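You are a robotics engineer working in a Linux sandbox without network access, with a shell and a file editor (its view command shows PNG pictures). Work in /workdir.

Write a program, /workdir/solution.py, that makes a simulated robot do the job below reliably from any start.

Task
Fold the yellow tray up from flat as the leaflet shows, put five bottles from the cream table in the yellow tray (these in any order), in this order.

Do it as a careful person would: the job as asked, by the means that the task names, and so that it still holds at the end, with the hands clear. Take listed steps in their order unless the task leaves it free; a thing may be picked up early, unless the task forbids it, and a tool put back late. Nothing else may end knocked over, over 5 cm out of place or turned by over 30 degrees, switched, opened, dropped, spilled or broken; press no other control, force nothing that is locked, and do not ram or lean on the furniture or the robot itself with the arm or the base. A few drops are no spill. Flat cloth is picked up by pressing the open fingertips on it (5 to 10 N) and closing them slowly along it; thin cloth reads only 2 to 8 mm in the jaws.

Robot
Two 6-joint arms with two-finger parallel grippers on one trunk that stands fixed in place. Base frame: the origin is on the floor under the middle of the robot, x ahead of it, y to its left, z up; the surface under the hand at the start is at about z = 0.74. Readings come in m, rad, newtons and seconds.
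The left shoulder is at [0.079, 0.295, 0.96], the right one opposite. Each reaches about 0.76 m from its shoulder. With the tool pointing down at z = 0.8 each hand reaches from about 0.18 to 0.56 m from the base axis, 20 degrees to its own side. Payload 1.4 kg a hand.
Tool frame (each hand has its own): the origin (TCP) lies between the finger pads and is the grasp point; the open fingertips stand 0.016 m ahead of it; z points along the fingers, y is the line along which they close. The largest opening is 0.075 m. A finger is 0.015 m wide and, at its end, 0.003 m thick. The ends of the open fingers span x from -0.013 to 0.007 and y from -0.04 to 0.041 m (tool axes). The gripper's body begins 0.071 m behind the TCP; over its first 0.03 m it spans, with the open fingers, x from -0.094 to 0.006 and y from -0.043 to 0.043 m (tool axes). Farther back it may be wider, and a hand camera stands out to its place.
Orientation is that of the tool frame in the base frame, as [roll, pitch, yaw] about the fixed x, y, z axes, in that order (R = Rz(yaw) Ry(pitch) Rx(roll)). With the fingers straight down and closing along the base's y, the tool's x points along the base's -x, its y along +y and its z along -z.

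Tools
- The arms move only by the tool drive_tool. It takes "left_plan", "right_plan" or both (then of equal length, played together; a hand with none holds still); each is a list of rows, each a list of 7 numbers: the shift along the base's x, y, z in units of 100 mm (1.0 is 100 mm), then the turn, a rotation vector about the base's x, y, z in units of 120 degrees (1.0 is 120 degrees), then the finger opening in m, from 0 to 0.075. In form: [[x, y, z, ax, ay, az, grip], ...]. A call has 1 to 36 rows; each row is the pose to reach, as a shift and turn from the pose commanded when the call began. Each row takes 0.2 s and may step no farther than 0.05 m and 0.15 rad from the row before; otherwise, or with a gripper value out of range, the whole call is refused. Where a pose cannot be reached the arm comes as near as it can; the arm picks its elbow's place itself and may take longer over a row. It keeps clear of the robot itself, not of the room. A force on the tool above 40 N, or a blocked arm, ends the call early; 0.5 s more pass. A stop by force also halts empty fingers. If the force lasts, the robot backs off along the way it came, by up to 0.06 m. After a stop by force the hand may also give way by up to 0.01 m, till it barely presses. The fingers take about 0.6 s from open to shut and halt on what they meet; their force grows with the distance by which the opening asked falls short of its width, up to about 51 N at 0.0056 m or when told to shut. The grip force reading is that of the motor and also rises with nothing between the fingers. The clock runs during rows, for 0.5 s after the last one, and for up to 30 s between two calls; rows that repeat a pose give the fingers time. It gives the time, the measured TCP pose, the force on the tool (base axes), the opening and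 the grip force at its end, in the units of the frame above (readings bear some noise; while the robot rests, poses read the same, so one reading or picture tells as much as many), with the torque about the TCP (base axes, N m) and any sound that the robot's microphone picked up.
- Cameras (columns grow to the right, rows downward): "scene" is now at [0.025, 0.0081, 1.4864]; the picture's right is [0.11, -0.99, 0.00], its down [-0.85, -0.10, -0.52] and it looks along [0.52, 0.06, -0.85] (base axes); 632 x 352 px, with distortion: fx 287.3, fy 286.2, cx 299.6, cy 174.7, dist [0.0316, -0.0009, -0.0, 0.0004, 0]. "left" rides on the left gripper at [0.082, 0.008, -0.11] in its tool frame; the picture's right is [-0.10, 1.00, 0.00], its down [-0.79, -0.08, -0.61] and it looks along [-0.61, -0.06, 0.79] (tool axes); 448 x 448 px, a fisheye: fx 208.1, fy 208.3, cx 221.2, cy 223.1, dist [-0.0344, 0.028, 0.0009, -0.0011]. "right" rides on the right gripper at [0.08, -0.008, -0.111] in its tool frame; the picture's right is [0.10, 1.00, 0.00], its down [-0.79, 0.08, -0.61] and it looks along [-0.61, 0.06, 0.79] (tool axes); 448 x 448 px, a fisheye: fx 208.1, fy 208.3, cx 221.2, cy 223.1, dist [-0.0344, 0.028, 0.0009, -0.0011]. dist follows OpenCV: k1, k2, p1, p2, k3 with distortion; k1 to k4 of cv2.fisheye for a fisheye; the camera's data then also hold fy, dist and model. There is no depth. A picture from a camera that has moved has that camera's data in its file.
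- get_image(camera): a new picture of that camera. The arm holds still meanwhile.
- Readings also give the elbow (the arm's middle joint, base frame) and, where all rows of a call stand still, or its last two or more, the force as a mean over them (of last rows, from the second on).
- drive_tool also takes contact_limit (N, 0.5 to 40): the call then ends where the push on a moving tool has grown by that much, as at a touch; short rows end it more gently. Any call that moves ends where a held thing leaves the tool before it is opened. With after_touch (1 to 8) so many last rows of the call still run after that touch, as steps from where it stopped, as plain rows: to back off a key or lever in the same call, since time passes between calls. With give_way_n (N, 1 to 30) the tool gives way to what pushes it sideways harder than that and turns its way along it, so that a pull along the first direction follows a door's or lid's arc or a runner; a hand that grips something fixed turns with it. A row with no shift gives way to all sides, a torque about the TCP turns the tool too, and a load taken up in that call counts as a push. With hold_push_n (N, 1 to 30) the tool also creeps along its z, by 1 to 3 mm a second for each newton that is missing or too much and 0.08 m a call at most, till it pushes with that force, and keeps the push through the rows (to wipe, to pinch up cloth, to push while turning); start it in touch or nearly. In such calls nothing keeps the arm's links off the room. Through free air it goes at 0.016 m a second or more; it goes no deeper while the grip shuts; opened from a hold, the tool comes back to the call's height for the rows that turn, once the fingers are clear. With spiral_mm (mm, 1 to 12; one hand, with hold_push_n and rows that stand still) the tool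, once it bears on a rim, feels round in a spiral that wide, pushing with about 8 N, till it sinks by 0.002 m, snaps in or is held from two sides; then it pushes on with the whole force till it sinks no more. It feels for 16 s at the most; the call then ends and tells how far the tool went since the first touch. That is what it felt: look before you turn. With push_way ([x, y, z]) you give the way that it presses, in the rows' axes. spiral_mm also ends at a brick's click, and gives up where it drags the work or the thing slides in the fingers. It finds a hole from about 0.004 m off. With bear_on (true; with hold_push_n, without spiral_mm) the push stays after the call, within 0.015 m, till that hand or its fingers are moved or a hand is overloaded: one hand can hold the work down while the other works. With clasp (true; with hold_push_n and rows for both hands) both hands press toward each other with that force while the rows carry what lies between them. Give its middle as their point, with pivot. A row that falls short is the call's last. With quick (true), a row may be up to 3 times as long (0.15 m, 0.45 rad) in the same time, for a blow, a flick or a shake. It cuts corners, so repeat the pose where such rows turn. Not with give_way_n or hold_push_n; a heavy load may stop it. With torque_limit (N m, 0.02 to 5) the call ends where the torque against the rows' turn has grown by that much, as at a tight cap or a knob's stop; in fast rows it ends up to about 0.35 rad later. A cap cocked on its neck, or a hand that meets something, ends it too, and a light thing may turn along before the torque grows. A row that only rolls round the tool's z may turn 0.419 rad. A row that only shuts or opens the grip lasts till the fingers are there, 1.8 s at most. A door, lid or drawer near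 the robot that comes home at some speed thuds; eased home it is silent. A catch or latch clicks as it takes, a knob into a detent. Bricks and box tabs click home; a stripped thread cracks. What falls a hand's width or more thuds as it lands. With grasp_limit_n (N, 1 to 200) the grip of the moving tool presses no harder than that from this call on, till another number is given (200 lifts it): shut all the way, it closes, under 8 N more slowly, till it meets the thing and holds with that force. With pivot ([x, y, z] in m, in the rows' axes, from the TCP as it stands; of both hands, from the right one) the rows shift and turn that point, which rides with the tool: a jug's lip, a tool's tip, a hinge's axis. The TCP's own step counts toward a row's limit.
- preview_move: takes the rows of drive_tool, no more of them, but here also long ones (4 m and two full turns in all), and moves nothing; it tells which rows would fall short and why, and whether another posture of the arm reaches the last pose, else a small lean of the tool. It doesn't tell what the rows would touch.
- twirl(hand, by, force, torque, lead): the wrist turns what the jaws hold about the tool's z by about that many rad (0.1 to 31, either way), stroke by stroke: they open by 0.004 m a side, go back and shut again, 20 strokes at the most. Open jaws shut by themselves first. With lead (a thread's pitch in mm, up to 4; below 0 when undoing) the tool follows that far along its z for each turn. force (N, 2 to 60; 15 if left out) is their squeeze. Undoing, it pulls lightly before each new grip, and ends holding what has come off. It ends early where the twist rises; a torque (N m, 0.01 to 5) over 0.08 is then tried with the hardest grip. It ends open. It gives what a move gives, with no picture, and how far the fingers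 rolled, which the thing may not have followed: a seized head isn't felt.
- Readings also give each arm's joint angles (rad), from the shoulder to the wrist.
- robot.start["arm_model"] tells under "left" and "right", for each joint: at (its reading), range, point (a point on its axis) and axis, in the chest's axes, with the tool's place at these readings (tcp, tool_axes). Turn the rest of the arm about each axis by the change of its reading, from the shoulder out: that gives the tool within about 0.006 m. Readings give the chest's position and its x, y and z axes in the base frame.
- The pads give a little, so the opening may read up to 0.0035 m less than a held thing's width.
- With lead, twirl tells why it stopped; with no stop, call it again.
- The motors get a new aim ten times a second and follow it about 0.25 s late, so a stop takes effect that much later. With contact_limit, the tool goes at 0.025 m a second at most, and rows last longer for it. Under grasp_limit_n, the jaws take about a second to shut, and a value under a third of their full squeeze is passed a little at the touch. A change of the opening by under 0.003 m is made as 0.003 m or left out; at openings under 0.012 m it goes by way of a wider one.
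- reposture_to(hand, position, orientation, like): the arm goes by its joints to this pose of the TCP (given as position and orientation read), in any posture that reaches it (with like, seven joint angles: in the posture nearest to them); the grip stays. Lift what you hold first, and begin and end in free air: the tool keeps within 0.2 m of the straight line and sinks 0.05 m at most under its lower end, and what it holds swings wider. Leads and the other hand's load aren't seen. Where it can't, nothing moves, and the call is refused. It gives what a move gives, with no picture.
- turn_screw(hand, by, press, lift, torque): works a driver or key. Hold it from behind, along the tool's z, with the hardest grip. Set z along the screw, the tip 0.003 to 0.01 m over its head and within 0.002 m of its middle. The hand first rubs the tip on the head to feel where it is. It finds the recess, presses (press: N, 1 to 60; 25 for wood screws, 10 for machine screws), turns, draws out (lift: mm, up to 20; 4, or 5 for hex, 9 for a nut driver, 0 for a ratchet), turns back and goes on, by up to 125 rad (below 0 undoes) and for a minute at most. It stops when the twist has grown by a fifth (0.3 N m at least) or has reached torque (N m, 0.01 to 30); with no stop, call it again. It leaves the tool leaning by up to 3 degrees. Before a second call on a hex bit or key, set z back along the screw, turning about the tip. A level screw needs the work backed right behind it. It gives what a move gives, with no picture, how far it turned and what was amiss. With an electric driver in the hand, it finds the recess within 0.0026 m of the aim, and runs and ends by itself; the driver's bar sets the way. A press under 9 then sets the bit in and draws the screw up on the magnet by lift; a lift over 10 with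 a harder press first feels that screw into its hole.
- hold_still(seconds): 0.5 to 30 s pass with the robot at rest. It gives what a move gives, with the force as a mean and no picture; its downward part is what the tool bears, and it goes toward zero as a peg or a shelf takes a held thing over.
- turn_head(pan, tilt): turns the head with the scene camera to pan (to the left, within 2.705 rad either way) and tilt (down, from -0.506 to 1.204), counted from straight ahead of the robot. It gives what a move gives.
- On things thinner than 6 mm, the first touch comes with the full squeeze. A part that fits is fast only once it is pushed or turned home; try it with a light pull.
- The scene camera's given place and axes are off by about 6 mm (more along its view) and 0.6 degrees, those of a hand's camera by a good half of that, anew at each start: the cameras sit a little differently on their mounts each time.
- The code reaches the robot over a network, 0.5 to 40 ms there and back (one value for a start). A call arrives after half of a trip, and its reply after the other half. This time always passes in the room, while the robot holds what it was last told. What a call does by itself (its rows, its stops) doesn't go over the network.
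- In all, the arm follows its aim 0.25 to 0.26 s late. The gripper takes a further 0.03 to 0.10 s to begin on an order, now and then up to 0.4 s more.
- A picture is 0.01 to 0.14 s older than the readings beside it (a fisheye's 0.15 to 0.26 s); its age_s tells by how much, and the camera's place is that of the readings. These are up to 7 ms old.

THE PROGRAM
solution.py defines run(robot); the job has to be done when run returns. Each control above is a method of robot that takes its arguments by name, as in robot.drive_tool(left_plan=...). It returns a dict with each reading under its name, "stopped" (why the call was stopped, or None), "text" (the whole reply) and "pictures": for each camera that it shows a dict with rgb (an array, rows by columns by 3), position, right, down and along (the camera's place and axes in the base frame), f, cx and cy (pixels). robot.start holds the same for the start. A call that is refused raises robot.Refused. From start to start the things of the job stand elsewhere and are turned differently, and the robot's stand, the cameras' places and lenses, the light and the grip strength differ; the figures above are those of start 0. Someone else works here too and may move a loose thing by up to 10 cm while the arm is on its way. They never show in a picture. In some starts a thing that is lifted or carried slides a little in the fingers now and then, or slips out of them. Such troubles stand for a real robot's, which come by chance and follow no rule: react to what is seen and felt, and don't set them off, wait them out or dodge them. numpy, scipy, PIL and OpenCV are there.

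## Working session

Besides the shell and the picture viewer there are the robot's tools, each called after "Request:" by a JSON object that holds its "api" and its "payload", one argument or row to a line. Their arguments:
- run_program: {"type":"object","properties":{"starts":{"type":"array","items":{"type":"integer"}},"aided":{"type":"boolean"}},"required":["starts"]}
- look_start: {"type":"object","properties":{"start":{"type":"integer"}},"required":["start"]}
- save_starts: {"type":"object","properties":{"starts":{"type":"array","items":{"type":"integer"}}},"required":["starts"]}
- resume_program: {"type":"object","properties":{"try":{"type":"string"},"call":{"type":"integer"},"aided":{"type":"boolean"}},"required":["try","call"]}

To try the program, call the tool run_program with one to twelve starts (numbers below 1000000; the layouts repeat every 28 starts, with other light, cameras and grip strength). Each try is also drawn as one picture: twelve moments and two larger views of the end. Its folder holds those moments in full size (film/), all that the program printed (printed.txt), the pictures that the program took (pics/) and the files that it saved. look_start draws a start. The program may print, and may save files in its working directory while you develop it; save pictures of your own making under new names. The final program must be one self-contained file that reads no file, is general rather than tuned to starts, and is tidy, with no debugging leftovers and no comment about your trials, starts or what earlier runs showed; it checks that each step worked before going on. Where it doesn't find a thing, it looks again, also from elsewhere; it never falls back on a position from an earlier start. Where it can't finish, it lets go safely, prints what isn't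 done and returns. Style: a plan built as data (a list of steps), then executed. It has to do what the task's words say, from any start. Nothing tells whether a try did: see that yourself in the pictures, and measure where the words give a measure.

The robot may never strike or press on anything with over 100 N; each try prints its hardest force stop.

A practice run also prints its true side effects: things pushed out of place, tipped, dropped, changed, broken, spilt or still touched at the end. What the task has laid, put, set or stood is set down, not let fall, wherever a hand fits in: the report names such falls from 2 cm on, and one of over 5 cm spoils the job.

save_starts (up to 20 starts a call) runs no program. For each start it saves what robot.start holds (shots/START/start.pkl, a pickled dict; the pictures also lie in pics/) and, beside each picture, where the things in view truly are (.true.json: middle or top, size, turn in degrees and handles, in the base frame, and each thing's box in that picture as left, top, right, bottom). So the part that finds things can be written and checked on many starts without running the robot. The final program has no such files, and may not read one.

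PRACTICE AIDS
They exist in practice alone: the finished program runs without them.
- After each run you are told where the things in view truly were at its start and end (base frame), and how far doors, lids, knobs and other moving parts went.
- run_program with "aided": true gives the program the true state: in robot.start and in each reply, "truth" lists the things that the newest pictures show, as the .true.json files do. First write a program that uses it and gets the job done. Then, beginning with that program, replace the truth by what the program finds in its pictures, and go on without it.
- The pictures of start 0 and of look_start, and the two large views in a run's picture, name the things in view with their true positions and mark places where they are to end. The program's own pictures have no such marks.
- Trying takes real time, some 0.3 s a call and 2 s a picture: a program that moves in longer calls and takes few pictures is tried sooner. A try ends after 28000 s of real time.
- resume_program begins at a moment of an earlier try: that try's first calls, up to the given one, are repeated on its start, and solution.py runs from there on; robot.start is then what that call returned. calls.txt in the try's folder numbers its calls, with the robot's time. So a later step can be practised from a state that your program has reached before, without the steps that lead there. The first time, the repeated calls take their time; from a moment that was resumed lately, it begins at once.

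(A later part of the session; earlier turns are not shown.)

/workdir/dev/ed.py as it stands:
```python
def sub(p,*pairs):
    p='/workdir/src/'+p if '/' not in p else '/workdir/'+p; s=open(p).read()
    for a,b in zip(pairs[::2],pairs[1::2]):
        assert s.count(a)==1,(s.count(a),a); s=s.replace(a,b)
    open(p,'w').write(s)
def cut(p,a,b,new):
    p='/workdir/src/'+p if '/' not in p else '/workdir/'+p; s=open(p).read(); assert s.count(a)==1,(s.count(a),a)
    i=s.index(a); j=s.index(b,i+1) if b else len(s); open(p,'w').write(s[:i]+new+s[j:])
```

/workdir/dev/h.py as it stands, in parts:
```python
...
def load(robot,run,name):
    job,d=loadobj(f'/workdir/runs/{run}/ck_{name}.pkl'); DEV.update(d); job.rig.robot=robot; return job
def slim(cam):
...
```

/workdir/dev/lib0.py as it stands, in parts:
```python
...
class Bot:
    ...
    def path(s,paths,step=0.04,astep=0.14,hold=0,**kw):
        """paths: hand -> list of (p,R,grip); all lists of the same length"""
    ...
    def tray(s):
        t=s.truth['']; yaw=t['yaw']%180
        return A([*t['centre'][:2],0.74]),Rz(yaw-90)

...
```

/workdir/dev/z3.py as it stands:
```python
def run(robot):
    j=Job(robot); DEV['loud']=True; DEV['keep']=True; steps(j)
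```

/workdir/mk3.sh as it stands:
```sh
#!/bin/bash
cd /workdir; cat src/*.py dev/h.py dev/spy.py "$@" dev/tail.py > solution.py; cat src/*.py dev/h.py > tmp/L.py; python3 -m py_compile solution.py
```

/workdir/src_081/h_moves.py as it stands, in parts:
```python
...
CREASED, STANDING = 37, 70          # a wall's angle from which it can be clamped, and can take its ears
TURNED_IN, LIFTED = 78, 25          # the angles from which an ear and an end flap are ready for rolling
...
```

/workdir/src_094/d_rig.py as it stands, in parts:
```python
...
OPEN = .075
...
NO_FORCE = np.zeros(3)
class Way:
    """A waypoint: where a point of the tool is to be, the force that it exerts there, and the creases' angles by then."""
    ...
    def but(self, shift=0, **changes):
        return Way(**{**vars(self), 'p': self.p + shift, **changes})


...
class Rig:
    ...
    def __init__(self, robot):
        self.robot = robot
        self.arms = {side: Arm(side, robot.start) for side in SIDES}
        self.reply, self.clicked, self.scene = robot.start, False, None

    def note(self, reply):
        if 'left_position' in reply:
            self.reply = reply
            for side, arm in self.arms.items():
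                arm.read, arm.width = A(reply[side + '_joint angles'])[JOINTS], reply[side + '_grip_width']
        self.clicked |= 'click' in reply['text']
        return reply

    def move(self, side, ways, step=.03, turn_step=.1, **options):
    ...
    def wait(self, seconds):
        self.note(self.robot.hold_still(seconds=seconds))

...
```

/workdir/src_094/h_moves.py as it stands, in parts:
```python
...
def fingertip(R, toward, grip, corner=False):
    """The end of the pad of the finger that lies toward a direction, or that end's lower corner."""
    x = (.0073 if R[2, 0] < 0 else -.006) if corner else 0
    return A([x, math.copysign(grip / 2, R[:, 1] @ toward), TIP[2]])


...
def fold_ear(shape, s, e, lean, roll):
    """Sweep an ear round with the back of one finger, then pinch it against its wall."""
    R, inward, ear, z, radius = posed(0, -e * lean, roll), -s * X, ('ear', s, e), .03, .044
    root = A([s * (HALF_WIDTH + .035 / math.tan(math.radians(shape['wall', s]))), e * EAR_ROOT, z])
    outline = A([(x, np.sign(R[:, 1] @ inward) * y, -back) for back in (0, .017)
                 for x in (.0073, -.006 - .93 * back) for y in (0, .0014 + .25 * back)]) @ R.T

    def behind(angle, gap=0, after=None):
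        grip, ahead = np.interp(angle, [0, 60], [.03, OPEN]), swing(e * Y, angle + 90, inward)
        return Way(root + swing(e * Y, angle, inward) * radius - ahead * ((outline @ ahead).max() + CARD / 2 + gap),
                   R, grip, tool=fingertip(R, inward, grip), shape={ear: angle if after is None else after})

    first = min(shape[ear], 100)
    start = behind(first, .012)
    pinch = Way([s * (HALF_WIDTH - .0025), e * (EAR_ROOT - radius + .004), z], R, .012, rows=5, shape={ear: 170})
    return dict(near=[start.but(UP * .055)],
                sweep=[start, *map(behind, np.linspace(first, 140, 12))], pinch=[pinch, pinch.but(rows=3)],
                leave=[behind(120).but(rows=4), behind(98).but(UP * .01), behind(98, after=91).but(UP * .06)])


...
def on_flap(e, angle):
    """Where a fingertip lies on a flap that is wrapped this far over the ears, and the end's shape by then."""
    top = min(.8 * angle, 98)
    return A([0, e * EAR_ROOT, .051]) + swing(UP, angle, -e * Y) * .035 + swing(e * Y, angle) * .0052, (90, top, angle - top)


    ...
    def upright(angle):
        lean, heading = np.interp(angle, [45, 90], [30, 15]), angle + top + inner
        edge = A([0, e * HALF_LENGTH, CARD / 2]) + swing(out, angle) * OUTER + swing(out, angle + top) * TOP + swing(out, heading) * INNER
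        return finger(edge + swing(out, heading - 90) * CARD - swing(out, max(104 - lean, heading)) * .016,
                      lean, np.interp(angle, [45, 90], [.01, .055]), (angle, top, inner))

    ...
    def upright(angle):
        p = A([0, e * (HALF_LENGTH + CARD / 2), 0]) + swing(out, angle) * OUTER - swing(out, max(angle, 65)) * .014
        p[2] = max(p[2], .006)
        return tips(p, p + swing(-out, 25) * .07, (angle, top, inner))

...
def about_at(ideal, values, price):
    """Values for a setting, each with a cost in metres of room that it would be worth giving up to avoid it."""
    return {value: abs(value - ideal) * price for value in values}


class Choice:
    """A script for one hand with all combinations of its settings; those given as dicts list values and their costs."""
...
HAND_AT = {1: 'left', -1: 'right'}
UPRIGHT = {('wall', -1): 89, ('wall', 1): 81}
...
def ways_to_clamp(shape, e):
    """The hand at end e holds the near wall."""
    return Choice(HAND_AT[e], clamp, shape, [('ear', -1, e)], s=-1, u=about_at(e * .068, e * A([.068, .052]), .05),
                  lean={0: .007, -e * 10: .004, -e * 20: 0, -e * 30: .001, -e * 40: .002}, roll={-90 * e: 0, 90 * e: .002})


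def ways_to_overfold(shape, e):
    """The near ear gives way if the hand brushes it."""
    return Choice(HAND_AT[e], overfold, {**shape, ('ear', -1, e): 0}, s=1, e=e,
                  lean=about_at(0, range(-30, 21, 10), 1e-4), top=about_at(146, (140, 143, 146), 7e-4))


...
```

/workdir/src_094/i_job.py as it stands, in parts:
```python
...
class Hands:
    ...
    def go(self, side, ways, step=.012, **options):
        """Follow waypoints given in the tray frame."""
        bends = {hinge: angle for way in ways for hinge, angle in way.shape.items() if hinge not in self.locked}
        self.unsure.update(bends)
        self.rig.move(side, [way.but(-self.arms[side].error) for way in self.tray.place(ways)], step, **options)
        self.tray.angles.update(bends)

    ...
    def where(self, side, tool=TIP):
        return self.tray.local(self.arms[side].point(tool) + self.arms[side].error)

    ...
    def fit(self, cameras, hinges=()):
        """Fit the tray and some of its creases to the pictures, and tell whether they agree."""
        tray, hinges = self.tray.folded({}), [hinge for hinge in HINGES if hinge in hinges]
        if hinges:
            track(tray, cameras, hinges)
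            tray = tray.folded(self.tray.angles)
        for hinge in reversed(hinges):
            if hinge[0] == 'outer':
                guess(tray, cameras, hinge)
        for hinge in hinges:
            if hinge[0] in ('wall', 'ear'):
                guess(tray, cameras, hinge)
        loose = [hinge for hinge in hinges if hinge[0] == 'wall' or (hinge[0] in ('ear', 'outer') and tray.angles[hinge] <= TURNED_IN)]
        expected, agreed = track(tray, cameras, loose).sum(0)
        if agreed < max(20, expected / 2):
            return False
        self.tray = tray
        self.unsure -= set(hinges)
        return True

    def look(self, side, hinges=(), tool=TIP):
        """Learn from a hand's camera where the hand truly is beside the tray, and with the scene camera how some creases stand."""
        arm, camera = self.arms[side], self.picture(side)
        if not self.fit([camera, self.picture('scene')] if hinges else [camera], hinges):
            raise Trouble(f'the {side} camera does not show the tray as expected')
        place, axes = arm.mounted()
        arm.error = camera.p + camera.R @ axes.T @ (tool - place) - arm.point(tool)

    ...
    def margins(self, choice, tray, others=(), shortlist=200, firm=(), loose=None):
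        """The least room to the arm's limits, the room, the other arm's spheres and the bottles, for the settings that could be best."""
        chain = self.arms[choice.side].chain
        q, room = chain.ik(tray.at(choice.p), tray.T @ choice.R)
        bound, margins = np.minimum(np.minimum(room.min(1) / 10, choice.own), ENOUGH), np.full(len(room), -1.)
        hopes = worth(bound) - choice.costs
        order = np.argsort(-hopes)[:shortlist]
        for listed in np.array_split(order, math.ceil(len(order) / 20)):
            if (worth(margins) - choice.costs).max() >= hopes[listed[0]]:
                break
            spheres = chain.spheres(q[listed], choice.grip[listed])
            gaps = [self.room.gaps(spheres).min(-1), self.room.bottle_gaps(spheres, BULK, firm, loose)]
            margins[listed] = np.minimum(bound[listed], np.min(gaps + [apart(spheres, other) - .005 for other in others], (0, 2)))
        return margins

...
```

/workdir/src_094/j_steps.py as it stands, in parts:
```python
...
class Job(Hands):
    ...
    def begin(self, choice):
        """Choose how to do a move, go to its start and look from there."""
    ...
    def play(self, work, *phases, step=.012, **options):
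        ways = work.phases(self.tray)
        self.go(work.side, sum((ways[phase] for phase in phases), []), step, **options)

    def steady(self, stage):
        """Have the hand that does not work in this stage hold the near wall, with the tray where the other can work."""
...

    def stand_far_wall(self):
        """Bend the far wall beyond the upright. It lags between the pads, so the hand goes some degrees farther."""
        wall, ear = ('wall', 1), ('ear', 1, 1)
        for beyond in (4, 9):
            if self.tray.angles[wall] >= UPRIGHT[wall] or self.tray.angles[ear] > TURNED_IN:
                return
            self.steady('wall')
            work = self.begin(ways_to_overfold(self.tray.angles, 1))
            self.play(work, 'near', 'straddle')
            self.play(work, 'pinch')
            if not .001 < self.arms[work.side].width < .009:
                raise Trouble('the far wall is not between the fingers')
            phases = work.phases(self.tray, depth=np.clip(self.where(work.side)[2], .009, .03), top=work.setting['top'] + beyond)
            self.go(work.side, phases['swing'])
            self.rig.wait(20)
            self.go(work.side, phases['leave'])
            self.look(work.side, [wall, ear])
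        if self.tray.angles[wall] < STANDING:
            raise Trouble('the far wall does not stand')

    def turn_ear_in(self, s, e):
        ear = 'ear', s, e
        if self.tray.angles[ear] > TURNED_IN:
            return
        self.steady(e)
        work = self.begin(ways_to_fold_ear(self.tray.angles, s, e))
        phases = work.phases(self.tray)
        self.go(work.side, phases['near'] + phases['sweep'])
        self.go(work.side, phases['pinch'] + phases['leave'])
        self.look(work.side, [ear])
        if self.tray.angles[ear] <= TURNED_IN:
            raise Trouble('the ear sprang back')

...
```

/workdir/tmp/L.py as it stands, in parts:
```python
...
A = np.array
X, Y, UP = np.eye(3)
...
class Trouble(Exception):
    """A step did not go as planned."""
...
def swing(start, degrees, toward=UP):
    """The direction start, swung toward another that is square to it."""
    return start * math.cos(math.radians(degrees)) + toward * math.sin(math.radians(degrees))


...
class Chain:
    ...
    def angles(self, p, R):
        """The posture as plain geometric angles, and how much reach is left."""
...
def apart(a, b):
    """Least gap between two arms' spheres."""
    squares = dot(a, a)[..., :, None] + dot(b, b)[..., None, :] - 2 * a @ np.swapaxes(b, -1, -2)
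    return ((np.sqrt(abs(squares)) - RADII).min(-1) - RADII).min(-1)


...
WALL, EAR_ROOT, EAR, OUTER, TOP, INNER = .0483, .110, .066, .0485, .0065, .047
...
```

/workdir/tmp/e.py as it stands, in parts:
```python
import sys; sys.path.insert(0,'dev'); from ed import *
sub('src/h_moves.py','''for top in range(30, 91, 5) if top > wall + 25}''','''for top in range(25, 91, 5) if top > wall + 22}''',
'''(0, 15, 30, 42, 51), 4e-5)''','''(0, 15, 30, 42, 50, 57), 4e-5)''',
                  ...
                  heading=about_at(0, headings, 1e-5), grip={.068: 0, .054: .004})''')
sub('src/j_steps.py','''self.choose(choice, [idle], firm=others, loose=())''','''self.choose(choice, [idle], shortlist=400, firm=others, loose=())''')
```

View /workdir/tmp/m.png

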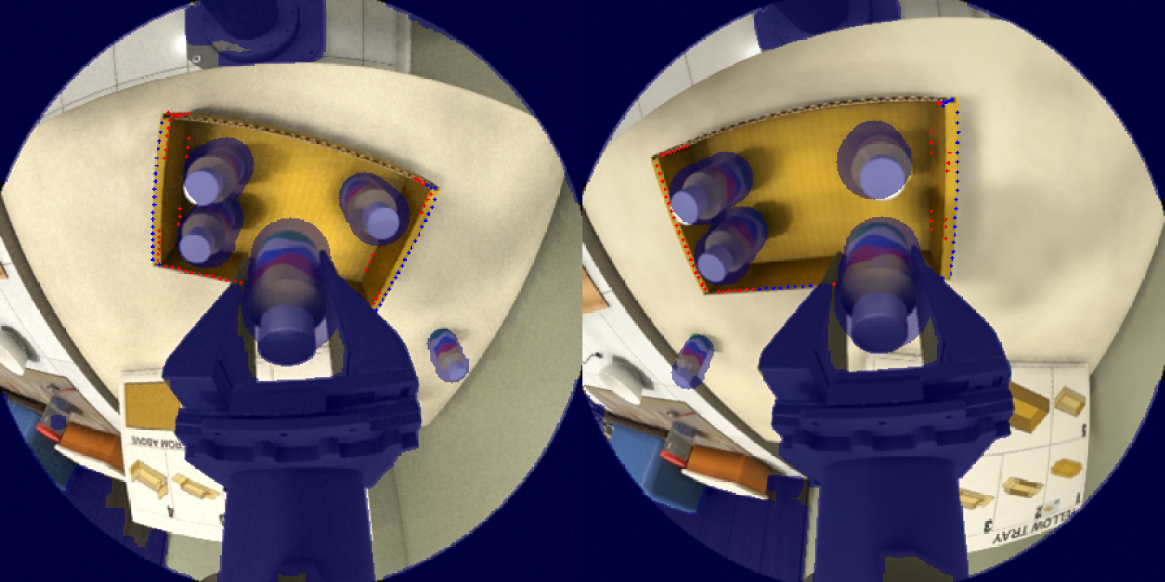

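```bash
cd /workdir; cat > tmp/e1.py <<'E'
import sys; sys.path.insert(0,'dev'); from ed import *
sub('src/h_moves.py',
'''    """Sweep an ear round with the back of one finger, then pinch it against its wall."""''',
'''    """Sweep an ear round with the back of one finger and pinch it against its wall; the other finger then nudges the wall upright."""''',
'''    return dict(near=[start.but(UP * .055)],
                sweep=[start, *map(behind, np.linspace(first, 140, 12))], pinch=[pinch, pinch.but(rows=3)],
                leave=[behind(120).but(rows=4), behind(98).but(UP * .01), behind(98, after=91).but(UP * .06)])''',
'''    nudge = Way(pinch.p - inward * .004, R, OPEN, inward * 1.5, fingertip(R, -inward, OPEN), 2, {ear: 91})
    clear = nudge.but(-inward * .014, force=NO_FORCE, rows=4)
    return dict(near=[start.but(UP * .055)],
                sweep=[start, *map(behind, np.linspace(first, 140, 12))], pinch=[pinch, pinch.but(rows=3)],
                leave=[nudge.but(rows=6), nudge, clear, clear.but(UP * .06)])''',
'''    top = min(.8 * angle, 98)
    return A([0, e * EAR_ROOT, .051]) + swing(UP, angle, -e * Y) * .035 +''',
'''    top, lever = min(.8 * angle, 98), np.interp(angle, [0, 30, 100, 135], [.035, .024, .024, .035])
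    return A([0, e * EAR_ROOT, .051]) + swing(UP, angle, -e * Y) * lever +''',
'''    """Where a fingertip lies on a flap that is wrapped this far over the ears, and the end's shape by then."""''',
'''    """Where a fingertip lies on a flap that is wrapped this far over the ears, and the end's shape by then.

    It keeps near the ridge at first, so that the ridge's outer crease bends before its inner one."""''',
'''lean={0: .007, -e * 10: .004, -e * 20: 0, -e * 30: .001, -e * 40: .002}, roll=''',
'''lean={0: .009, -e * 15: .002, -e * 20: 0, -e * 30: .001, -e * 40: .002}, roll=''',
'''    """The near ear gives way if the hand brushes it."""
    return Choice(HAND_AT[e], overfold, {**shape, ('ear', -1, e): 0}, s=1, e=e,
                  lean=about_at(0, range(-30, 21, 10), 1e-4), top=about_at(146, (140, 143, 146), 7e-4))''',
'''    """The near ear gives way if the hand brushes it, and the wall holds the hand back by the last few degrees."""
    choice = Choice(HAND_AT[e], overfold, {**shape, ('ear', -1, e): 0}, s=1, e=e,
                    lean=about_at(0, range(-30, 21, 10), 1e-4), top=about_at(144, (140, 142, 144), 1.5e-3))
    choice.own += .005
    return choice''')
cut('src/j_steps.py','    def stand_far_wall(self):','    def turn_ear_in','''    def stand_far_wall(self):
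        """Bend the far wall as far beyond the upright as it goes, and give its crease time to set."""
        wall, ear = ('wall', 1), ('ear', 1, 1)
        for _ in range(2):
            if self.tray.angles[wall] >= UPRIGHT[wall] - 3 or self.tray.angles[ear] > TURNED_IN:
                return
            self.steady('wall')
            work = self.begin(ways_to_overfold(self.tray.angles, 1))
            self.play(work, 'near', 'straddle')
            self.play(work, 'pinch')
            if not .001 < self.arms[work.side].width < .009:
                raise Trouble('the far wall is not between the fingers')
            phases = work.phases(self.tray, depth=np.clip(self.where(work.side)[2], .009, .03))
            self.go(work.side, phases['swing'])
            self.rig.wait(30)
            self.go(work.side, phases['leave'])
            self.look(work.side, [wall, ear])
        if self.tray.angles[wall] < STANDING:
            raise Trouble('the far wall does not stand')

''')
sub('src/i_job.py',
'''        if agreed < max(20, expected / 2):''',
'''        if agreed < max(20, expected / (3 if self.loaded else 2)):''',
'''[apart(spheres, other) - .005 for other in others]''','''[apart(spheres, other) - self.rig.berth for other in others]''')
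sub('src/d_rig.py',
'''        self.reply, self.clicked, self.scene = robot.start, False, None
''','''        self.reply, self.clicked, self.scene = robot.start, False, None
        self.berth = .005           # between the arms; more after the robot has found them too close
''',
'''        self.clicked |= 'click' in reply['text']
''','''        self.clicked |= 'click' in reply['text']
        self.berth += .01 * ('meet the other arm' in reply['text'])
''')
E
python3 tmp/e1.py; cat dev/ed.py; ./mk3.sh dev/z3.py; cat dryall.sh; time ./dryall.sh; cat tmp/dry_0.txt tmp/dry_1.txt | cut -c1-200
```

```text
def sub(p,*pairs):
    p='/workdir/src/'+p if '/' not in p else '/workdir/'+p; s=open(p).read()
    for a,b in zip(pairs[::2],pairs[1::2]):
        assert s.count(a)==1,(s.count(a),a); s=s.replace(a,b)
    open(p,'w').write(s)
def cut(p,a,b,new):
    p='/workdir/src/'+p if '/' not in p else '/workdir/'+p; s=open(p).read(); assert s.count(a)==1,(s.count(a),a)
    i=s.index(a); j=s.index(b,i+1) if b else len(s); open(p,'w').write(s[:i]+new+s[j:])
#!/bin/bash
# dryall.sh [layouts...] : dry runs in two processes -> tmp/dry_[01].txt
cd /workdir; cp tmp/L.py tmp/Ldry.py
python3 - "$@" <<'P' > tmp/drylist.txt
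import glob,os,sys
rs=sorted(glob.glob('/workdir/runs/*/ck_0.pkl'),key=lambda s:int(s.split('/')[-2].split('_')[0])); d={int(r.split('start')[1].split('/')[0])%28:r.split('/')[-2] for r in rs}
for k in ([int(a) for a in sys.argv[1:]] or sorted(d)): print(d[k])
P
export OMP_NUM_THREADS=1 OPENBLAS_NUM_THREADS=1
for k in 0 1; do python3 dev/dry.py $(awk "NR%2==$k" tmp/drylist.txt) > tmp/dry_$k.txt 2>&1 & done; wait
Traceback (most recent call last):
  File "/workdir/dev/dry.py", line 47, in <module>
    for r in names: dry(r)
                    ~~~^^^
  File "/workdir/dev/dry.py", line 35, in dry
    for name,f,args in PLAN: getattr(j,f.__name__)(*args)
                             ~~~~~~~~~~~~~~~~~~~~~^^^^^^^
  File "<string>", line 1765, in crease_near_wall
  File "<string>", line 1937, in cleared
  File "<string>", line 1758, in plan
  File "<string>", line 1516, in choose
  File "<string>", line 1507, in margins
AttributeError: 'Rig' object has no attribute 'berth'
Traceback (most recent call last):
  File "/workdir/dev/dry.py", line 47, in <module>
    for r in names: dry(r)
                    ~~~^^^
  File "/workdir/dev/dry.py", line 35, in dry
    for name,f,args in PLAN: getattr(j,f.__name__)(*args)
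                             ~~~~~~~~~~~~~~~~~~~~~^^^^^^^
  File "<string>", line 1765, in crease_near_wall
  File "<string>", line 1937, in cleared
  File "<string>", line 1758, in plan
  File "<string>", line 1516, in choose
  File "<string>", line 1507, in margins
AttributeError: 'Rig' object has no attribute 'berth'
real	0m20.631s
user	0m33.387s
sys	0m0.622s
```

```bash
cd /workdir; python3 - <<'E'
import sys; sys.path.insert(0,'dev'); from ed import *
sub('dev/h.py',"job.rig.robot=robot; return job","job.rig.robot=robot; vars(job.rig).setdefault('berth',.005); return job")
E
./mk3.sh dev/z3.py; time ./dryall.sh; cat tmp/dry_0.txt tmp/dry_1.txt | cut -c1-220
```

```text
091_start29 OK 37s (0.40 0.15 -16) parklt15 parkrt15
092_start31 OK 40s (0.42 0.18 -25) parklt15 parklt15 parkrt15 parkrt15 parkrt0 Blt30:0
091_start33 OK 33s (0.38 0.14 2) Blt30:0 parkrt50
091_start35 OK 40s (0.37 0.15 -12) Brt30:0
092_start37 OK 44s (0.53 0.06 22) Blt30:0 parkrt42
092_start39 OK 25s (0.45 0.02 -17) parkrt15 Brt30:0
094_start41 OK 31s (0.48 0.14 2) parklt30 ov144:0 Blt30:0 Brt30:0
094_start43 OK 42s (0.52 0.00 2) Blt30:0
094_start45 OK 18s (0.44 0.19 26) parklt15 parklt15 Brt15:1 Blt30:0
091_start47 OK 42s (0.43 0.05 8) Blt30:-1
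084_start21 OK 44s (0.52 0.03 20) Blt15:1
094_start51 OK 73s (0.56 0.24 -26) parklt15 parklt15 parklt50 st60:3 parklt0 parklt30 cl:1 parkrt50 parkrt15 fo:-1 Brt30:-1 parklt57:2
081_start25 OK 46s (0.53 0.23 23) parkrt15 parkrt50 Blt42:2 Blt42:2 parkrt42 Blt30:-1
094_start55 OK 35s (0.52 0.02 -15) parklt15 parklt42 cl:0 st80:-2 Blt42:2 parkrt50 Brt30:-1
094_start56 OK 40s (0.45 0.11 27) parklt15 Blt15:1
094_start58 OK 44s (0.45 0.08 10) parklt30 Blt30:0 Brt30:0
091_start32 OK 51s (0.42 0.14 -7) parkrt15 parkrt42 Brt30:0
094_start62 OK 68s (0.49 0.14 -26) parklt15 parklt57:0 Brt30:-1
092_start36 OK 45s (0.45 0.02 -3) parklt15 parklt15 parklt42 parklt42
092_start38 OK 21s (0.44 0.21 19) Blt30:0
094_start40 OK 33s (0.44 0.17 11) 
094_start42 OK 44s (0.53 0.08 11) parklt15 parklt42 Blt42:2 Brt42:2 parklt42
094_start44 OK 52s (0.47 0.26 -4) parklt42 parklt15 parklt50 parkrt15 Blt42:2 Brt30:-1
084_start18 OK 17s (0.45 0.14 13) Blt30:0
092_start20 OK 26s (0.53 0.16 4) parkrt15 Brt42:2 Blt42:1 parklt57:0
084_start22 OK 30s (0.50 0.06 6) parklt30 parkrt15 Blt30:0
091_start24 OK 45s (0.45 0.12 -12) parklt42
094_start82 OK 29s (0.52 0.18 9) parkrt15 parklt42 parkrt50
real	9m19.109s
user	18m10.463s
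sys	0m4.348s
```

Request:
{"api": "run_program", "payload": {
  "starts": [69,79,90,46,75,49,50,52,53,57,59,60],
  "aided": true
}}

```text
start 69: the program ran to its end; ended at 871 s after 335 calls; force stops 0; side effects: none; picture: runs/095_start69/film.png
truly, at the start (base frame, m): yellow tray middle [0.46, 0.138, 0.741], turned 93.0 degrees; bottle middle [0.476, 0.45, 0.778], turned 23.0 degrees; yellow tray inside top [0.456, 0.138, 0.743], turned 93.0 degrees; bottle middle [0.526, 0.378, 0.778], turned 120.0 degrees; bottle middle [0.434, -0.155, 0.778], turned -141.0 degrees; bottle middle [0.339, 0.394, 0.778], turned -90.0 degrees; bottle middle [0.563, -0.129, 0.778], turned -64.0 degrees; yellow tray left back ear middle [0.376, -0.008, 0.741], turned to 0.0 degrees (shut 90.0, open 0.0); yellow tray right back ear middle [0.361, 0.273, 0.741], turned to 0.0 degrees (shut 90.0, open 0.0); yellow tray back wall middle [0.367, 0.133, 0.741], turned to 0.0 degrees (shut 90.0, open 0.0); yellow tray right outer wall middle [0.453, 0.275, 0.741], turned to 0.0 degrees (shut 90.0, open 0.0); yellow tray right wall top middle [0.451, 0.302, 0.741], turned to 0.0 degrees (shut 90.0, open 0.0); yellow tray left outer wall middle [0.468, 0.0, 0.741], turned to 0.0 degrees (shut 90.0, open 0.0); yellow tray right inner wall middle [0.45, 0.329, 0.741], turned to 0.0 degrees (shut 90.0, open 0.0); yellow tray left wall top middle [0.469, -0.027, 0.741], turned to 0.0 degrees (shut 90.0, open 0.0); yellow tray left inner wall middle [0.471, -0.054, 0.741], turned to 0.0 degrees (shut 90.0, open 0.0)
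truly, at the end (base frame, m): yellow tray middle [0.42, 0.117, 0.741], turned 73.0 degrees; bottle middle [0.465, 0.169, 0.781], turned 95.0 degrees; yellow tray inside top [0.416, 0.118, 0.743], turned 73.0 degrees; bottle middle [0.416, 0.181, 0.781], turned -120.0 degrees; bottle middle [0.377, 0.059, 0.781], turned -172.0 degrees; bottle middle [0.422, 0.12, 0.781], turned 12.0 degrees; bottle middle [0.431, 0.049, 0.781], turned -73.0 degrees; deer card middle [0.353, -0.352, 0.824], turned -90.0 degrees; yellow tray back wall middle [0.354, 0.137, 0.766], turned to 90.6 degrees (shut 90.0, open 0.0); yellow tray right wall top middle [0.452, 0.222, 0.789], turned to 92.8 degrees (shut 90.0, open 0.0); fish card middle [0.415, -0.43, 0.824], turned -90.0 degrees; yellow tray right inner wall middle [0.451, 0.218, 0.766], turned to 86.4 degrees (shut 90.0, open 0.0); yellow tray right outer wall middle [0.453, 0.225, 0.766], turned to 89.4 degrees (shut 90.0, open 0.0); yellow tray left wall top middle [0.388, 0.011, 0.79], turned to 90.2 degrees (shut 90.0, open 0.0); yellow tray left inner wall middle [0.389, 0.015, 0.766], turned to 88.9 degrees (shut 90.0, open 0.0); yellow tray front wall middle [0.486, 0.096, 0.766], turned to 89.4 degrees (shut 90.0, open 0.0)
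truly, parts that move: yellow tray left back ear turns from 90 (shut) to 0 (open) degrees: 0 at the start, 0 to 124 on the way, 89.6 at the end; yellow tray right back ear turns from 90 (shut) to 0 (open) degrees: 0 at the start, 0 to 132.7 on the way, 89.6 at the end; yellow tray back wall turns from 90 (shut) to 0 (open) degrees: 0 at the start, 0 to 91.6 on the way, 90.6 at the end; yellow tray right outer wall turns from 90 (shut) to 0 (open) degrees: 0 at the start, 0 to 90.6 on the way, 89.4 at the end; yellow tray right wall top turns from 90 (shut) to 0 (open) degrees: 0 at the start, 0 to 99.6 on the way, 92.8 at the end; yellow tray left outer wall turns from 90 (shut) to 0 (open) degrees: 0 at the start, 0 to 90.6 on the way, 89.4 at the end; yellow tray right inner wall turns from 90 (shut) to 0 (open) degrees: 0 at the start, 0 to 110.4 on the way, 86.4 at the end; yellow tray left wall top turns from 90 (shut) to 0 (open) degrees: 0 at the start, 0 to 100 on the way, 90.2 at the end

start 79: the program ran to its end; ended at 275 s after 95 calls; force stops 0; side effects: bottle was let fall 4 cm into its place; picture: runs/095_start79/film.png
truly, at the start (base frame, m): yellow tray middle [0.553, 0.248, 0.741], turned 63.0 degrees; bottle middle [0.458, 0.464, 0.778], turned -107.0 degrees; yellow tray inside top [0.549, 0.25, 0.743], turned 63.0 degrees; bottle middle [0.639, 0.47, 0.778], turned 113.0 degrees; bottle middle [0.531, 0.491, 0.778], turned 14.0 degrees; bottle middle [0.485, -0.09, 0.778], turned -147.0 degrees; bottle middle [0.682, 0.025, 0.778], turned -123.0 degrees; yellow tray back wall middle [0.469, 0.29, 0.741], turned to 0.0 degrees (shut 90.0, open 0.0); yellow tray left back ear middle [0.407, 0.164, 0.741],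 turned to 0.0 degrees (shut 90.0, open 0.0); yellow tray left inner wall middle [0.466, 0.077, 0.741], turned to 0.0 degrees (shut 90.0, open 0.0); yellow tray left wall top middle [0.478, 0.101, 0.741], turned to 0.0 degrees (shut 90.0, open 0.0); yellow tray right back ear middle [0.534, 0.415, 0.741], turned to 0.0 degrees (shut 90.0, open 0.0); yellow tray left outer wall middle [0.491, 0.125, 0.741], turned to 0.0 degrees (shut 90.0, open 0.0); yellow tray left front ear middle [0.571, 0.081, 0.741], turned to 0.0 degrees (shut 90.0, open 0.0); yellow tray right outer wall middle [0.614, 0.371, 0.741], turned to 0.0 degrees (shut 90.0, open 0.0); deer card middle [0.403, -0.302, 0.824], turned -90.0 degrees
truly, at the end (base frame, m): yellow tray middle [0.548, 0.237, 0.742], turned 64.0 degrees; bottle middle [0.417, 0.346, 0.778], turned -149.0 degrees; yellow tray inside top [0.544, 0.239, 0.743], turned 64.0 degrees; bottle middle [0.572, 0.436, 0.762], turned -158.0 degrees; bottle middle [0.448, -0.165, 0.778], turned 77.0 degrees; bottle middle [0.485, -0.09, 0.778], turned -147.0 degrees; bottle middle [0.682, 0.025, 0.778], turned -123.0 degrees; deer card middle [0.403, -0.302, 0.824], turned -90.0 degrees; fish card middle [0.465, -0.38, 0.824], turned -90.0 degrees; yellow tray left back ear middle [0.403, 0.153, 0.742], turned to 0.0 degrees (shut 90.0, open 0.0); yellow tray back wall middle [0.465, 0.279, 0.742], turned to 0.0 degrees (shut 90.0, open 0.0); car card middle [0.521, -0.458, 0.824], turned -90.0 degrees; yellow tray left outer wall middle [0.487, 0.114, 0.742], turned to -0.0 degrees (shut 90.0, open 0.0); yellow tray left wall top middle [0.475, 0.09, 0.742], turned to 0.4 degrees (shut 90.0, open 0.0); yellow tray left inner wall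 middle [0.463, 0.066, 0.742], turned to -0.0 degrees (shut 90.0, open 0.0); yellow tray right back ear middle [0.528, 0.404, 0.742], turned to 0.1 degrees (shut 90.0, open 0.0)
truly, parts that move: yellow tray back wall turns from 90 (shut) to 0 (open) degrees: 0 at the start, 0 to 0 on the way, 0 at the end; yellow tray left back ear turns from 90 (shut) to 0 (open) degrees: 0 at the start, 0 to 0 on the way, 0 at the end; yellow tray left inner wall turns from 90 (shut) to 0 (open) degrees: 0 at the start, 0 to 0 on the way, -0 at the end; yellow tray left wall top turns from 90 (shut) to 0 (open) degrees: 0 at the start, 0 to 0.4 on the way, 0.4 at the end; yellow tray right back ear turns from 90 (shut) to 0 (open) degrees: 0 at the start, 0 to 0.1 on the way, 0.1 at the end; yellow tray left outer wall turns from 90 (shut) to 0 (open) degrees: 0 at the start, -0.1 to 0 on the way, -0 at the end; yellow tray left front ear turns from 90 (shut) to 0 (open) degrees: 0 at the start, 0 to 0 on the way, 0 at the end; yellow tray right outer wall turns from 90 (shut) to 0 (open) degrees: 0 at the start, 0 to 0 on the way, -0 at the end

start 90: the program ran to its end; ended at 899 s after 361 calls; force stops 1, the hardest at 40 N; side effects: none; picture: runs/095_start90/film.png
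truly, at the start (base frame, m): yellow tray middle [0.488, 0.134, 0.741], turned -117.0 degrees; bottle middle [0.361, -0.213, 0.778], turned -160.0 degrees; yellow tray inside top [0.492, 0.132, 0.743], turned -117.0 degrees; bottle middle [0.48, 0.374, 0.778], turned -34.0 degrees; bottle middle [0.594, 0.368, 0.778], turned 66.0 degrees; bottle middle [0.475, -0.176, 0.778], turned -88.0 degrees; bottle middle [0.364, 0.353, 0.778], turned -69.0 degrees; yellow tray right front ear middle [0.342, 0.051, 0.741], turned to 0.0 degrees (shut 90.0, open 0.0); yellow tray right inner wall middle [0.401, -0.037, 0.741], turned to 0.0 degrees (shut 90.0, open 0.0); yellow tray right wall top middle [0.413, -0.013, 0.741], turned to 0.0 degrees (shut 90.0, open 0.0); yellow tray right outer wall middle [0.425, 0.012, 0.741], turned to 0.0 degrees (shut 90.0, open 0.0); yellow tray front wall middle [0.405, 0.177, 0.741], turned to 0.0 degrees (shut 90.0, open 0.0); yellow tray right back ear middle [0.506, -0.033, 0.741], turned to 0.0 degrees (shut 90.0, open 0.0); yellow tray left front ear middle [0.47, 0.301, 0.741], turned to 0.0 degrees (shut 90.0, open 0.0); deer card middle [0.353, -0.402, 0.824], turned -90.0 degrees; yellow tray back wall middle [0.571, 0.092, 0.741], turned to 0.0 degrees (shut 90.0, open 0.0)
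truly, at the end (base frame, m): yellow tray middle [0.447, 0.062, 0.741], turned -109.0 degrees; bottle middle [0.449, 0.063, 0.781], turned -128.0 degrees; yellow tray inside top [0.45, 0.061, 0.743], turned -109.0 degrees; bottle middle [0.442, 0.135, 0.781], turned -93.0 degrees; bottle middle [0.401, 0.007, 0.781], turned 171.0 degrees; bottle middle [0.452, -0.012, 0.781], turned -138.0 degrees; bottle middle [0.497, 0.116, 0.781], turned 26.0 degrees; deer card middle [0.353, -0.402, 0.824], turned -90.0 degrees; yellow tray left wall top middle [0.483, 0.167, 0.789], turned to 91.6 degrees (shut 90.0, open 0.0); yellow tray front wall middle [0.382, 0.085, 0.766], turned to 90.6 degrees (shut 90.0, open 0.0); fish card middle [0.415, -0.48, 0.824], turned -90.0 degrees; yellow tray left outer wall middle [0.484, 0.17, 0.766], turned to 89.4 degrees (shut 90.0, open 0.0); yellow tray left inner wall middle [0.482, 0.163, 0.766], turned to 87.5 degrees (shut 90.0, open 0.0); yellow tray right wall top middle [0.41, -0.042, 0.79], turned to 89.4 degrees (shut 90.0, open 0.0); yellow tray right outer wall middle [0.409, -0.045, 0.766], turned to 89.4 degrees (shut 90.0, open 0.0); yellow tray right inner wall middle [0.412, -0.038, 0.766], turned to 89.7 degrees (shut 90.0, open 0.0)
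truly, parts that move: yellow tray right front ear turns from 90 (shut) to 0 (open) degrees: 0 at the start, 0 to 128.4 on the way, 89.6 at the end; yellow tray right inner wall turns from 90 (shut) to 0 (open) degrees: 0 at the start, 0 to 110.6 on the way, 89.7 at the end; yellow tray right wall top turns from 90 (shut) to 0 (open) degrees: 0 at the start, 0 to 99.9 on the way, 89.4 at the end; yellow tray right outer wall turns from 90 (shut) to 0 (open) degrees: 0 at the start, 0 to 90.6 on the way, 89.4 at the end; yellow tray front wall turns from 90 (shut) to 0 (open) degrees: 0 at the start, 0 to 91.9 on the way, 90.6 at the end; yellow tray right back ear turns from 90 (shut) to 0 (open) degrees: 0 at the start, -1.1 to 131.9 on the way, 89.6 at the end; yellow tray left front ear turns from 90 (shut) to 0 (open) degrees: 0 at the start, 0 to 135.7 on the way, 89.6 at the end; yellow tray back wall turns from 90 (shut) to 0 (open) degrees: 0 at the start, 0 to 139.7 on the way, 89.4 at the end

start 46: the program ran to its end; ended at 809 s after 338 calls; force stops 1, the hardest at 40 N; side effects: none; picture: runs/095_start46/film.png
truly, at the start (base frame, m): yellow tray middle [0.456, 0.147, 0.741], turned -76.0 degrees; bottle middle [0.524, -0.19, 0.778], turned -105.0 degrees; yellow tray inside top [0.46, 0.148, 0.743], turned -76.0 degrees; bottle middle [0.607, 0.39, 0.778], turned 71.0 degrees; bottle middle [0.404, -0.167, 0.778], turned 152.0 degrees; bottle middle [0.496, 0.417, 0.778], turned 17.0 degrees; bottle middle [0.4, 0.44, 0.778], turned -107.0 degrees; yellow tray left front ear middle [0.333, 0.26, 0.741], turned to 0.0 degrees (shut 90.0, open 0.0); yellow tray left wall top middle [0.416, 0.307, 0.741], turned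 to 0.0 degrees (shut 90.0, open 0.0); yellow tray left inner wall middle [0.409, 0.333, 0.741], turned to 0.0 degrees (shut 90.0, open 0.0); yellow tray left outer wall middle [0.422, 0.28, 0.741], turned to 0.0 degrees (shut 90.0, open 0.0); yellow tray right front ear middle [0.402, -0.012, 0.741], turned to 0.0 degrees (shut 90.0, open 0.0); yellow tray front wall middle [0.366, 0.124, 0.741], turned to 0.0 degrees (shut 90.0, open 0.0); yellow tray left back ear middle [0.511, 0.306, 0.741], turned to 0.0 degrees (shut 90.0, open 0.0); yellow tray right outer wall middle [0.49, 0.014, 0.741], turned to 0.0 degrees (shut 90.0, open 0.0); yellow tray right wall top middle [0.497, -0.013, 0.741], turned to 0.0 degrees (shut 90.0, open 0.0)
truly, at the end (base frame, m): yellow tray middle [0.461, 0.088, 0.741], turned -120.0 degrees; bottle middle [0.404, 0.044, 0.781], turned 108.0 degrees; yellow tray inside top [0.465, 0.086, 0.743], turned -120.0 degrees; bottle middle [0.471, 0.152, 0.781], turned -153.0 degrees; bottle middle [0.463, 0.084, 0.781], turned -9.0 degrees; bottle middle [0.453, 0.01, 0.781], turned -162.0 degrees; bottle middle [0.515, 0.125, 0.781], turned 18.0 degrees; deer card middle [0.403, -0.352, 0.824], turned -90.0 degrees; fish card middle [0.465, -0.43, 0.824], turned -90.0 degrees; yellow tray front wall middle [0.401, 0.122, 0.766], turned to 89.5 degrees (shut 90.0, open 0.0); yellow tray left wall top middle [0.516, 0.183, 0.789], turned to 91.4 degrees (shut 90.0, open 0.0); yellow tray left inner wall middle [0.514, 0.18, 0.766], turned to 87.8 degrees (shut 90.0, open 0.0); yellow tray right wall top middle [0.406, -0.008, 0.79], turned to 89.9 degrees (shut 90.0, open 0.0); yellow tray right outer wall middle [0.405, -0.011, 0.766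], turned to 89.4 degrees (shut 90.0, open 0.0); yellow tray right inner wall middle [0.408, -0.004, 0.766], turned to 89.3 degrees (shut 90.0, open 0.0); car card middle [0.521, -0.508, 0.824], turned -90.0 degrees
truly, parts that move: yellow tray left front ear turns from 90 (shut) to 0 (open) degrees: 0 at the start, 0 to 133.5 on the way, 89.6 at the end; yellow tray left wall top turns from 90 (shut) to 0 (open) degrees: 0 at the start, 0 to 99.4 on the way, 91.4 at the end; yellow tray left inner wall turns from 90 (shut) to 0 (open) degrees: 0 at the start, 0 to 108.6 on the way, 87.8 at the end; yellow tray left outer wall turns from 90 (shut) to 0 (open) degrees: 0 at the start, -0.3 to 90.6 on the way, 89.4 at the end; yellow tray right front ear turns from 90 (shut) to 0 (open) degrees: 0 at the start, 0 to 130 on the way, 89.6 at the end; yellow tray front wall turns from 90 (shut) to 0 (open) degrees: 0 at the start, 0 to 92.1 on the way, 89.5 at the end; yellow tray left back ear turns from 90 (shut) to 0 (open) degrees: 0 at the start, -2.4 to 131.5 on the way, 89.6 at the end; yellow tray right outer wall turns from 90 (shut) to 0 (open) degrees: 0 at the start, 0 to 90.6 on the way, 89.4 at the end

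start 75: the program ran to its end; ended at 795 s after 326 calls; force stops 0; side effects: none; picture: runs/095_start75/film.png
truly, at the start (base frame, m): yellow tray middle [0.431, 0.049, 0.741], turned 98.0 degrees; bottle middle [0.46, 0.326, 0.778], turned -20.0 degrees; yellow tray inside top [0.427, 0.049, 0.743], turned 98.0 degrees; bottle middle [0.596, 0.3, 0.778], turned 58.0 degrees; bottle middle [0.374, -0.218, 0.778], turned 150.0 degrees; bottle middle [0.341, 0.332, 0.778], turned -94.0 degrees; bottle middle [0.428, -0.296, 0.778], turned -58.0 degrees; yellow tray left back ear middle [0.359, -0.103, 0.741], turned to 0.0 degrees (shut 90.0, open 0.0); yellow tray back wall middle [0.338, 0.036, 0.741], turned to 0.0 degrees (shut 90.0, open 0.0); yellow tray left outer wall middle [0.449, -0.087, 0.741], turned to 0.0 degrees (shut 90.0, open 0.0); yellow tray right back ear middle [0.321, 0.176, 0.741], turned to 0.0 degrees (shut 90.0, open 0.0); yellow tray left wall top middle [0.453, -0.114, 0.741], turned to 0.0 degrees (shut 90.0, open 0.0); yellow tray left inner wall middle [0.457, -0.141, 0.741], turned to 0.0 degrees (shut 90.0, open 0.0); yellow tray right outer wall middle [0.412, 0.185, 0.741], turned to 0.0 degrees (shut 90.0, open 0.0); yellow tray right wall top middle [0.408, 0.212, 0.741], turned to 0.0 degrees (shut 90.0, open 0.0); yellow tray right inner wall middle [0.405, 0.239, 0.741], turned to 0.0 degrees (shut 90.0, open 0.0)
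truly, at the end (base frame, m): yellow tray middle [0.434, 0.012, 0.741], turned 106.0 degrees; bottle middle [0.391, 0.066, 0.781], turned -80.0 degrees; yellow tray inside top [0.431, 0.011, 0.743], turned 106.0 degrees; bottle middle [0.426, -0.054, 0.781], turned 158.0 degrees; bottle middle [0.434, 0.01, 0.781], turned -56.0 degrees; bottle middle [0.443, 0.081, 0.781], turned -2.0 degrees; bottle middle [0.482, -0.046, 0.781], turned 60.0 degrees; deer card middle [0.353, -0.452, 0.824], turned -90.0 degrees; yellow tray right wall top middle [0.404, 0.118, 0.79], turned to 88.1 degrees (shut 90.0, open 0.0); yellow tray right outer wall middle [0.403, 0.121, 0.766], turned to 89.4 degrees (shut 90.0, open 0.0); yellow tray right inner wall middle [0.405, 0.114, 0.766], turned to 91.0 degrees (shut 90.0, open 0.0); yellow tray left wall top middle [0.465, -0.094, 0.79], turned to 89.6 degrees (shut 90.0, open 0.0); fish card middle [0.415, -0.53, 0.824], turned -90.0 degrees; yellow tray left outer wall middle [0.466, -0.097, 0.766], turned to 89.4 degrees (shut 90.0, open 0.0); yellow tray left inner wall middle [0.464, -0.09, 0.766], turned to 89.5 degrees (shut 90.0, open 0.0); yellow tray back wall middle [0.368, -0.007, 0.766], turned to 90.6 degrees (shut 90.0, open 0.0)
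truly, parts that move: yellow tray left back ear turns from 90 (shut) to 0 (open) degrees: 0 at the start, 0 to 131.6 on the way, 89.6 at the end; yellow tray back wall turns from 90 (shut) to 0 (open) degrees: 0 at the start, 0 to 91.6 on the way, 90.6 at the end; yellow tray left outer wall turns from 90 (shut) to 0 (open) degrees: 0 at the start, 0 to 90.6 on the way, 89.4 at the end; yellow tray right back ear turns from 90 (shut) to 0 (open) degrees: 0 at the start, 0 to 132.9 on the way, 89.6 at the end; yellow tray left wall top turns from 90 (shut) to 0 (open) degrees: 0 at the start, 0 to 100.2 on the way, 89.6 at the end; yellow tray left inner wall turns from 90 (shut) to 0 (open) degrees: 0 at the start, 0 to 109.1 on the way, 89.5 at the end; yellow tray right outer wall turns from 90 (shut) to 0 (open) degrees: 0 at the start, 0 to 90.7 on the way, 89.4 at the end; yellow tray right wall top turns from 90 (shut) to 0 (open) degrees: 0 at the start, 0 to 99.2 on the way, 88.1 at the end

start 49: the program ran to its end; ended at 810 s after 327 calls; force stops 0; side effects: none; picture: runs/095_start49/film.png
truly, at the start (base frame, m): yellow tray middle [0.527, 0.033, 0.741], turned -69.0 degrees; bottle middle [0.463, -0.251, 0.778], turned -151.0 degrees; yellow tray inside top [0.53, 0.035, 0.743], turned -69.0 degrees; bottle middle [0.437, 0.305, 0.778], turned -58.0 degrees; bottle middle [0.583, 0.314, 0.778], turned 95.0 degrees; bottle middle [0.562, -0.276, 0.778], turned -101.0 degrees; bottle middle [0.519, 0.315, 0.778], turned -19.0 degrees; yellow tray left inner wall middle [0.457, 0.212, 0.741], turned to 0.0 degrees (shut 90.0, open 0.0); yellow tray left wall top middle [0.466, 0.187, 0.741], turned to 0.0 degrees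 (shut 90.0, open 0.0); yellow tray left front ear middle [0.39, 0.131, 0.741], turned to 0.0 degrees (shut 90.0, open 0.0); yellow tray left outer wall middle [0.476, 0.161, 0.741], turned to 0.0 degrees (shut 90.0, open 0.0); yellow tray left back ear middle [0.561, 0.198, 0.741], turned to 0.0 degrees (shut 90.0, open 0.0); yellow tray front wall middle [0.44, -0.001, 0.741], turned to 0.0 degrees (shut 90.0, open 0.0); yellow tray right front ear middle [0.492, -0.131, 0.741], turned to 0.0 degrees (shut 90.0, open 0.0); yellow tray back wall middle [0.613, 0.067, 0.741], turned to 0.0 degrees (shut 90.0, open 0.0); yellow tray right outer wall middle [0.577, -0.095, 0.741], turned to 0.0 degrees (shut 90.0, open 0.0)
truly, at the end (base frame, m): yellow tray middle [0.436, -0.019, 0.741], turned -106.0 degrees; bottle middle [0.428, 0.051, 0.781], turned -69.0 degrees; yellow tray inside top [0.44, -0.02, 0.743], turned -106.0 degrees; bottle middle [0.39, -0.073, 0.781], turned -154.0 degrees; bottle middle [0.439, -0.019, 0.781], turned -52.0 degrees; bottle middle [0.445, -0.092, 0.781], turned -134.0 degrees; bottle middle [0.48, 0.037, 0.781], turned 62.0 degrees; yellow tray right wall top middle [0.405, -0.124, 0.79], turned to 89.7 degrees (shut 90.0, open 0.0); deer card middle [0.403, -0.452, 0.824], turned -90.0 degrees; yellow tray right outer wall middle [0.404, -0.128, 0.766], turned to 89.4 degrees (shut 90.0, open 0.0); yellow tray right inner wall middle [0.406, -0.121, 0.766], turned to 89.5 degrees (shut 90.0, open 0.0); yellow tray left wall top middle [0.467, 0.087, 0.789], turned to 91.4 degrees (shut 90.0, open 0.0); yellow tray left outer wall middle [0.468, 0.09, 0.766], turned to 89.4 degrees (shut 90.0, open 0.0); yellow tray left inner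 wall middle [0.466, 0.083, 0.766], turned to 87.7 degrees (shut 90.0, open 0.0); yellow tray front wall middle [0.37, 0.001, 0.766], turned to 90.6 degrees (shut 90.0, open 0.0); fish card middle [0.465, -0.53, 0.824], turned -90.0 degrees
truly, parts that move: yellow tray left inner wall turns from 90 (shut) to 0 (open) degrees: 0 at the start, 0 to 107.4 on the way, 87.7 at the end; yellow tray left wall top turns from 90 (shut) to 0 (open) degrees: 0 at the start, 0 to 99.3 on the way, 91.4 at the end; yellow tray left front ear turns from 90 (shut) to 0 (open) degrees: 0 at the start, 0 to 133.5 on the way, 89.6 at the end; yellow tray left outer wall turns from 90 (shut) to 0 (open) degrees: 0 at the start, 0 to 90.7 on the way, 89.4 at the end; yellow tray left back ear turns from 90 (shut) to 0 (open) degrees: 0 at the start, -2.3 to 129.8 on the way, 89.6 at the end; yellow tray front wall turns from 90 (shut) to 0 (open) degrees: 0 at the start, 0 to 91.6 on the way, 90.6 at the end; yellow tray right front ear turns from 90 (shut) to 0 (open) degrees: 0 at the start, 0 to 130 on the way, 89.6 at the end; yellow tray back wall turns from 90 (shut) to 0 (open) degrees: 0 at the start, -0.3 to 139.3 on the way, 89.4 at the end

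start 50: the program ran to its end; ended at 847 s after 332 calls; force stops 0; side effects: none; picture: runs/095_start50/film.png
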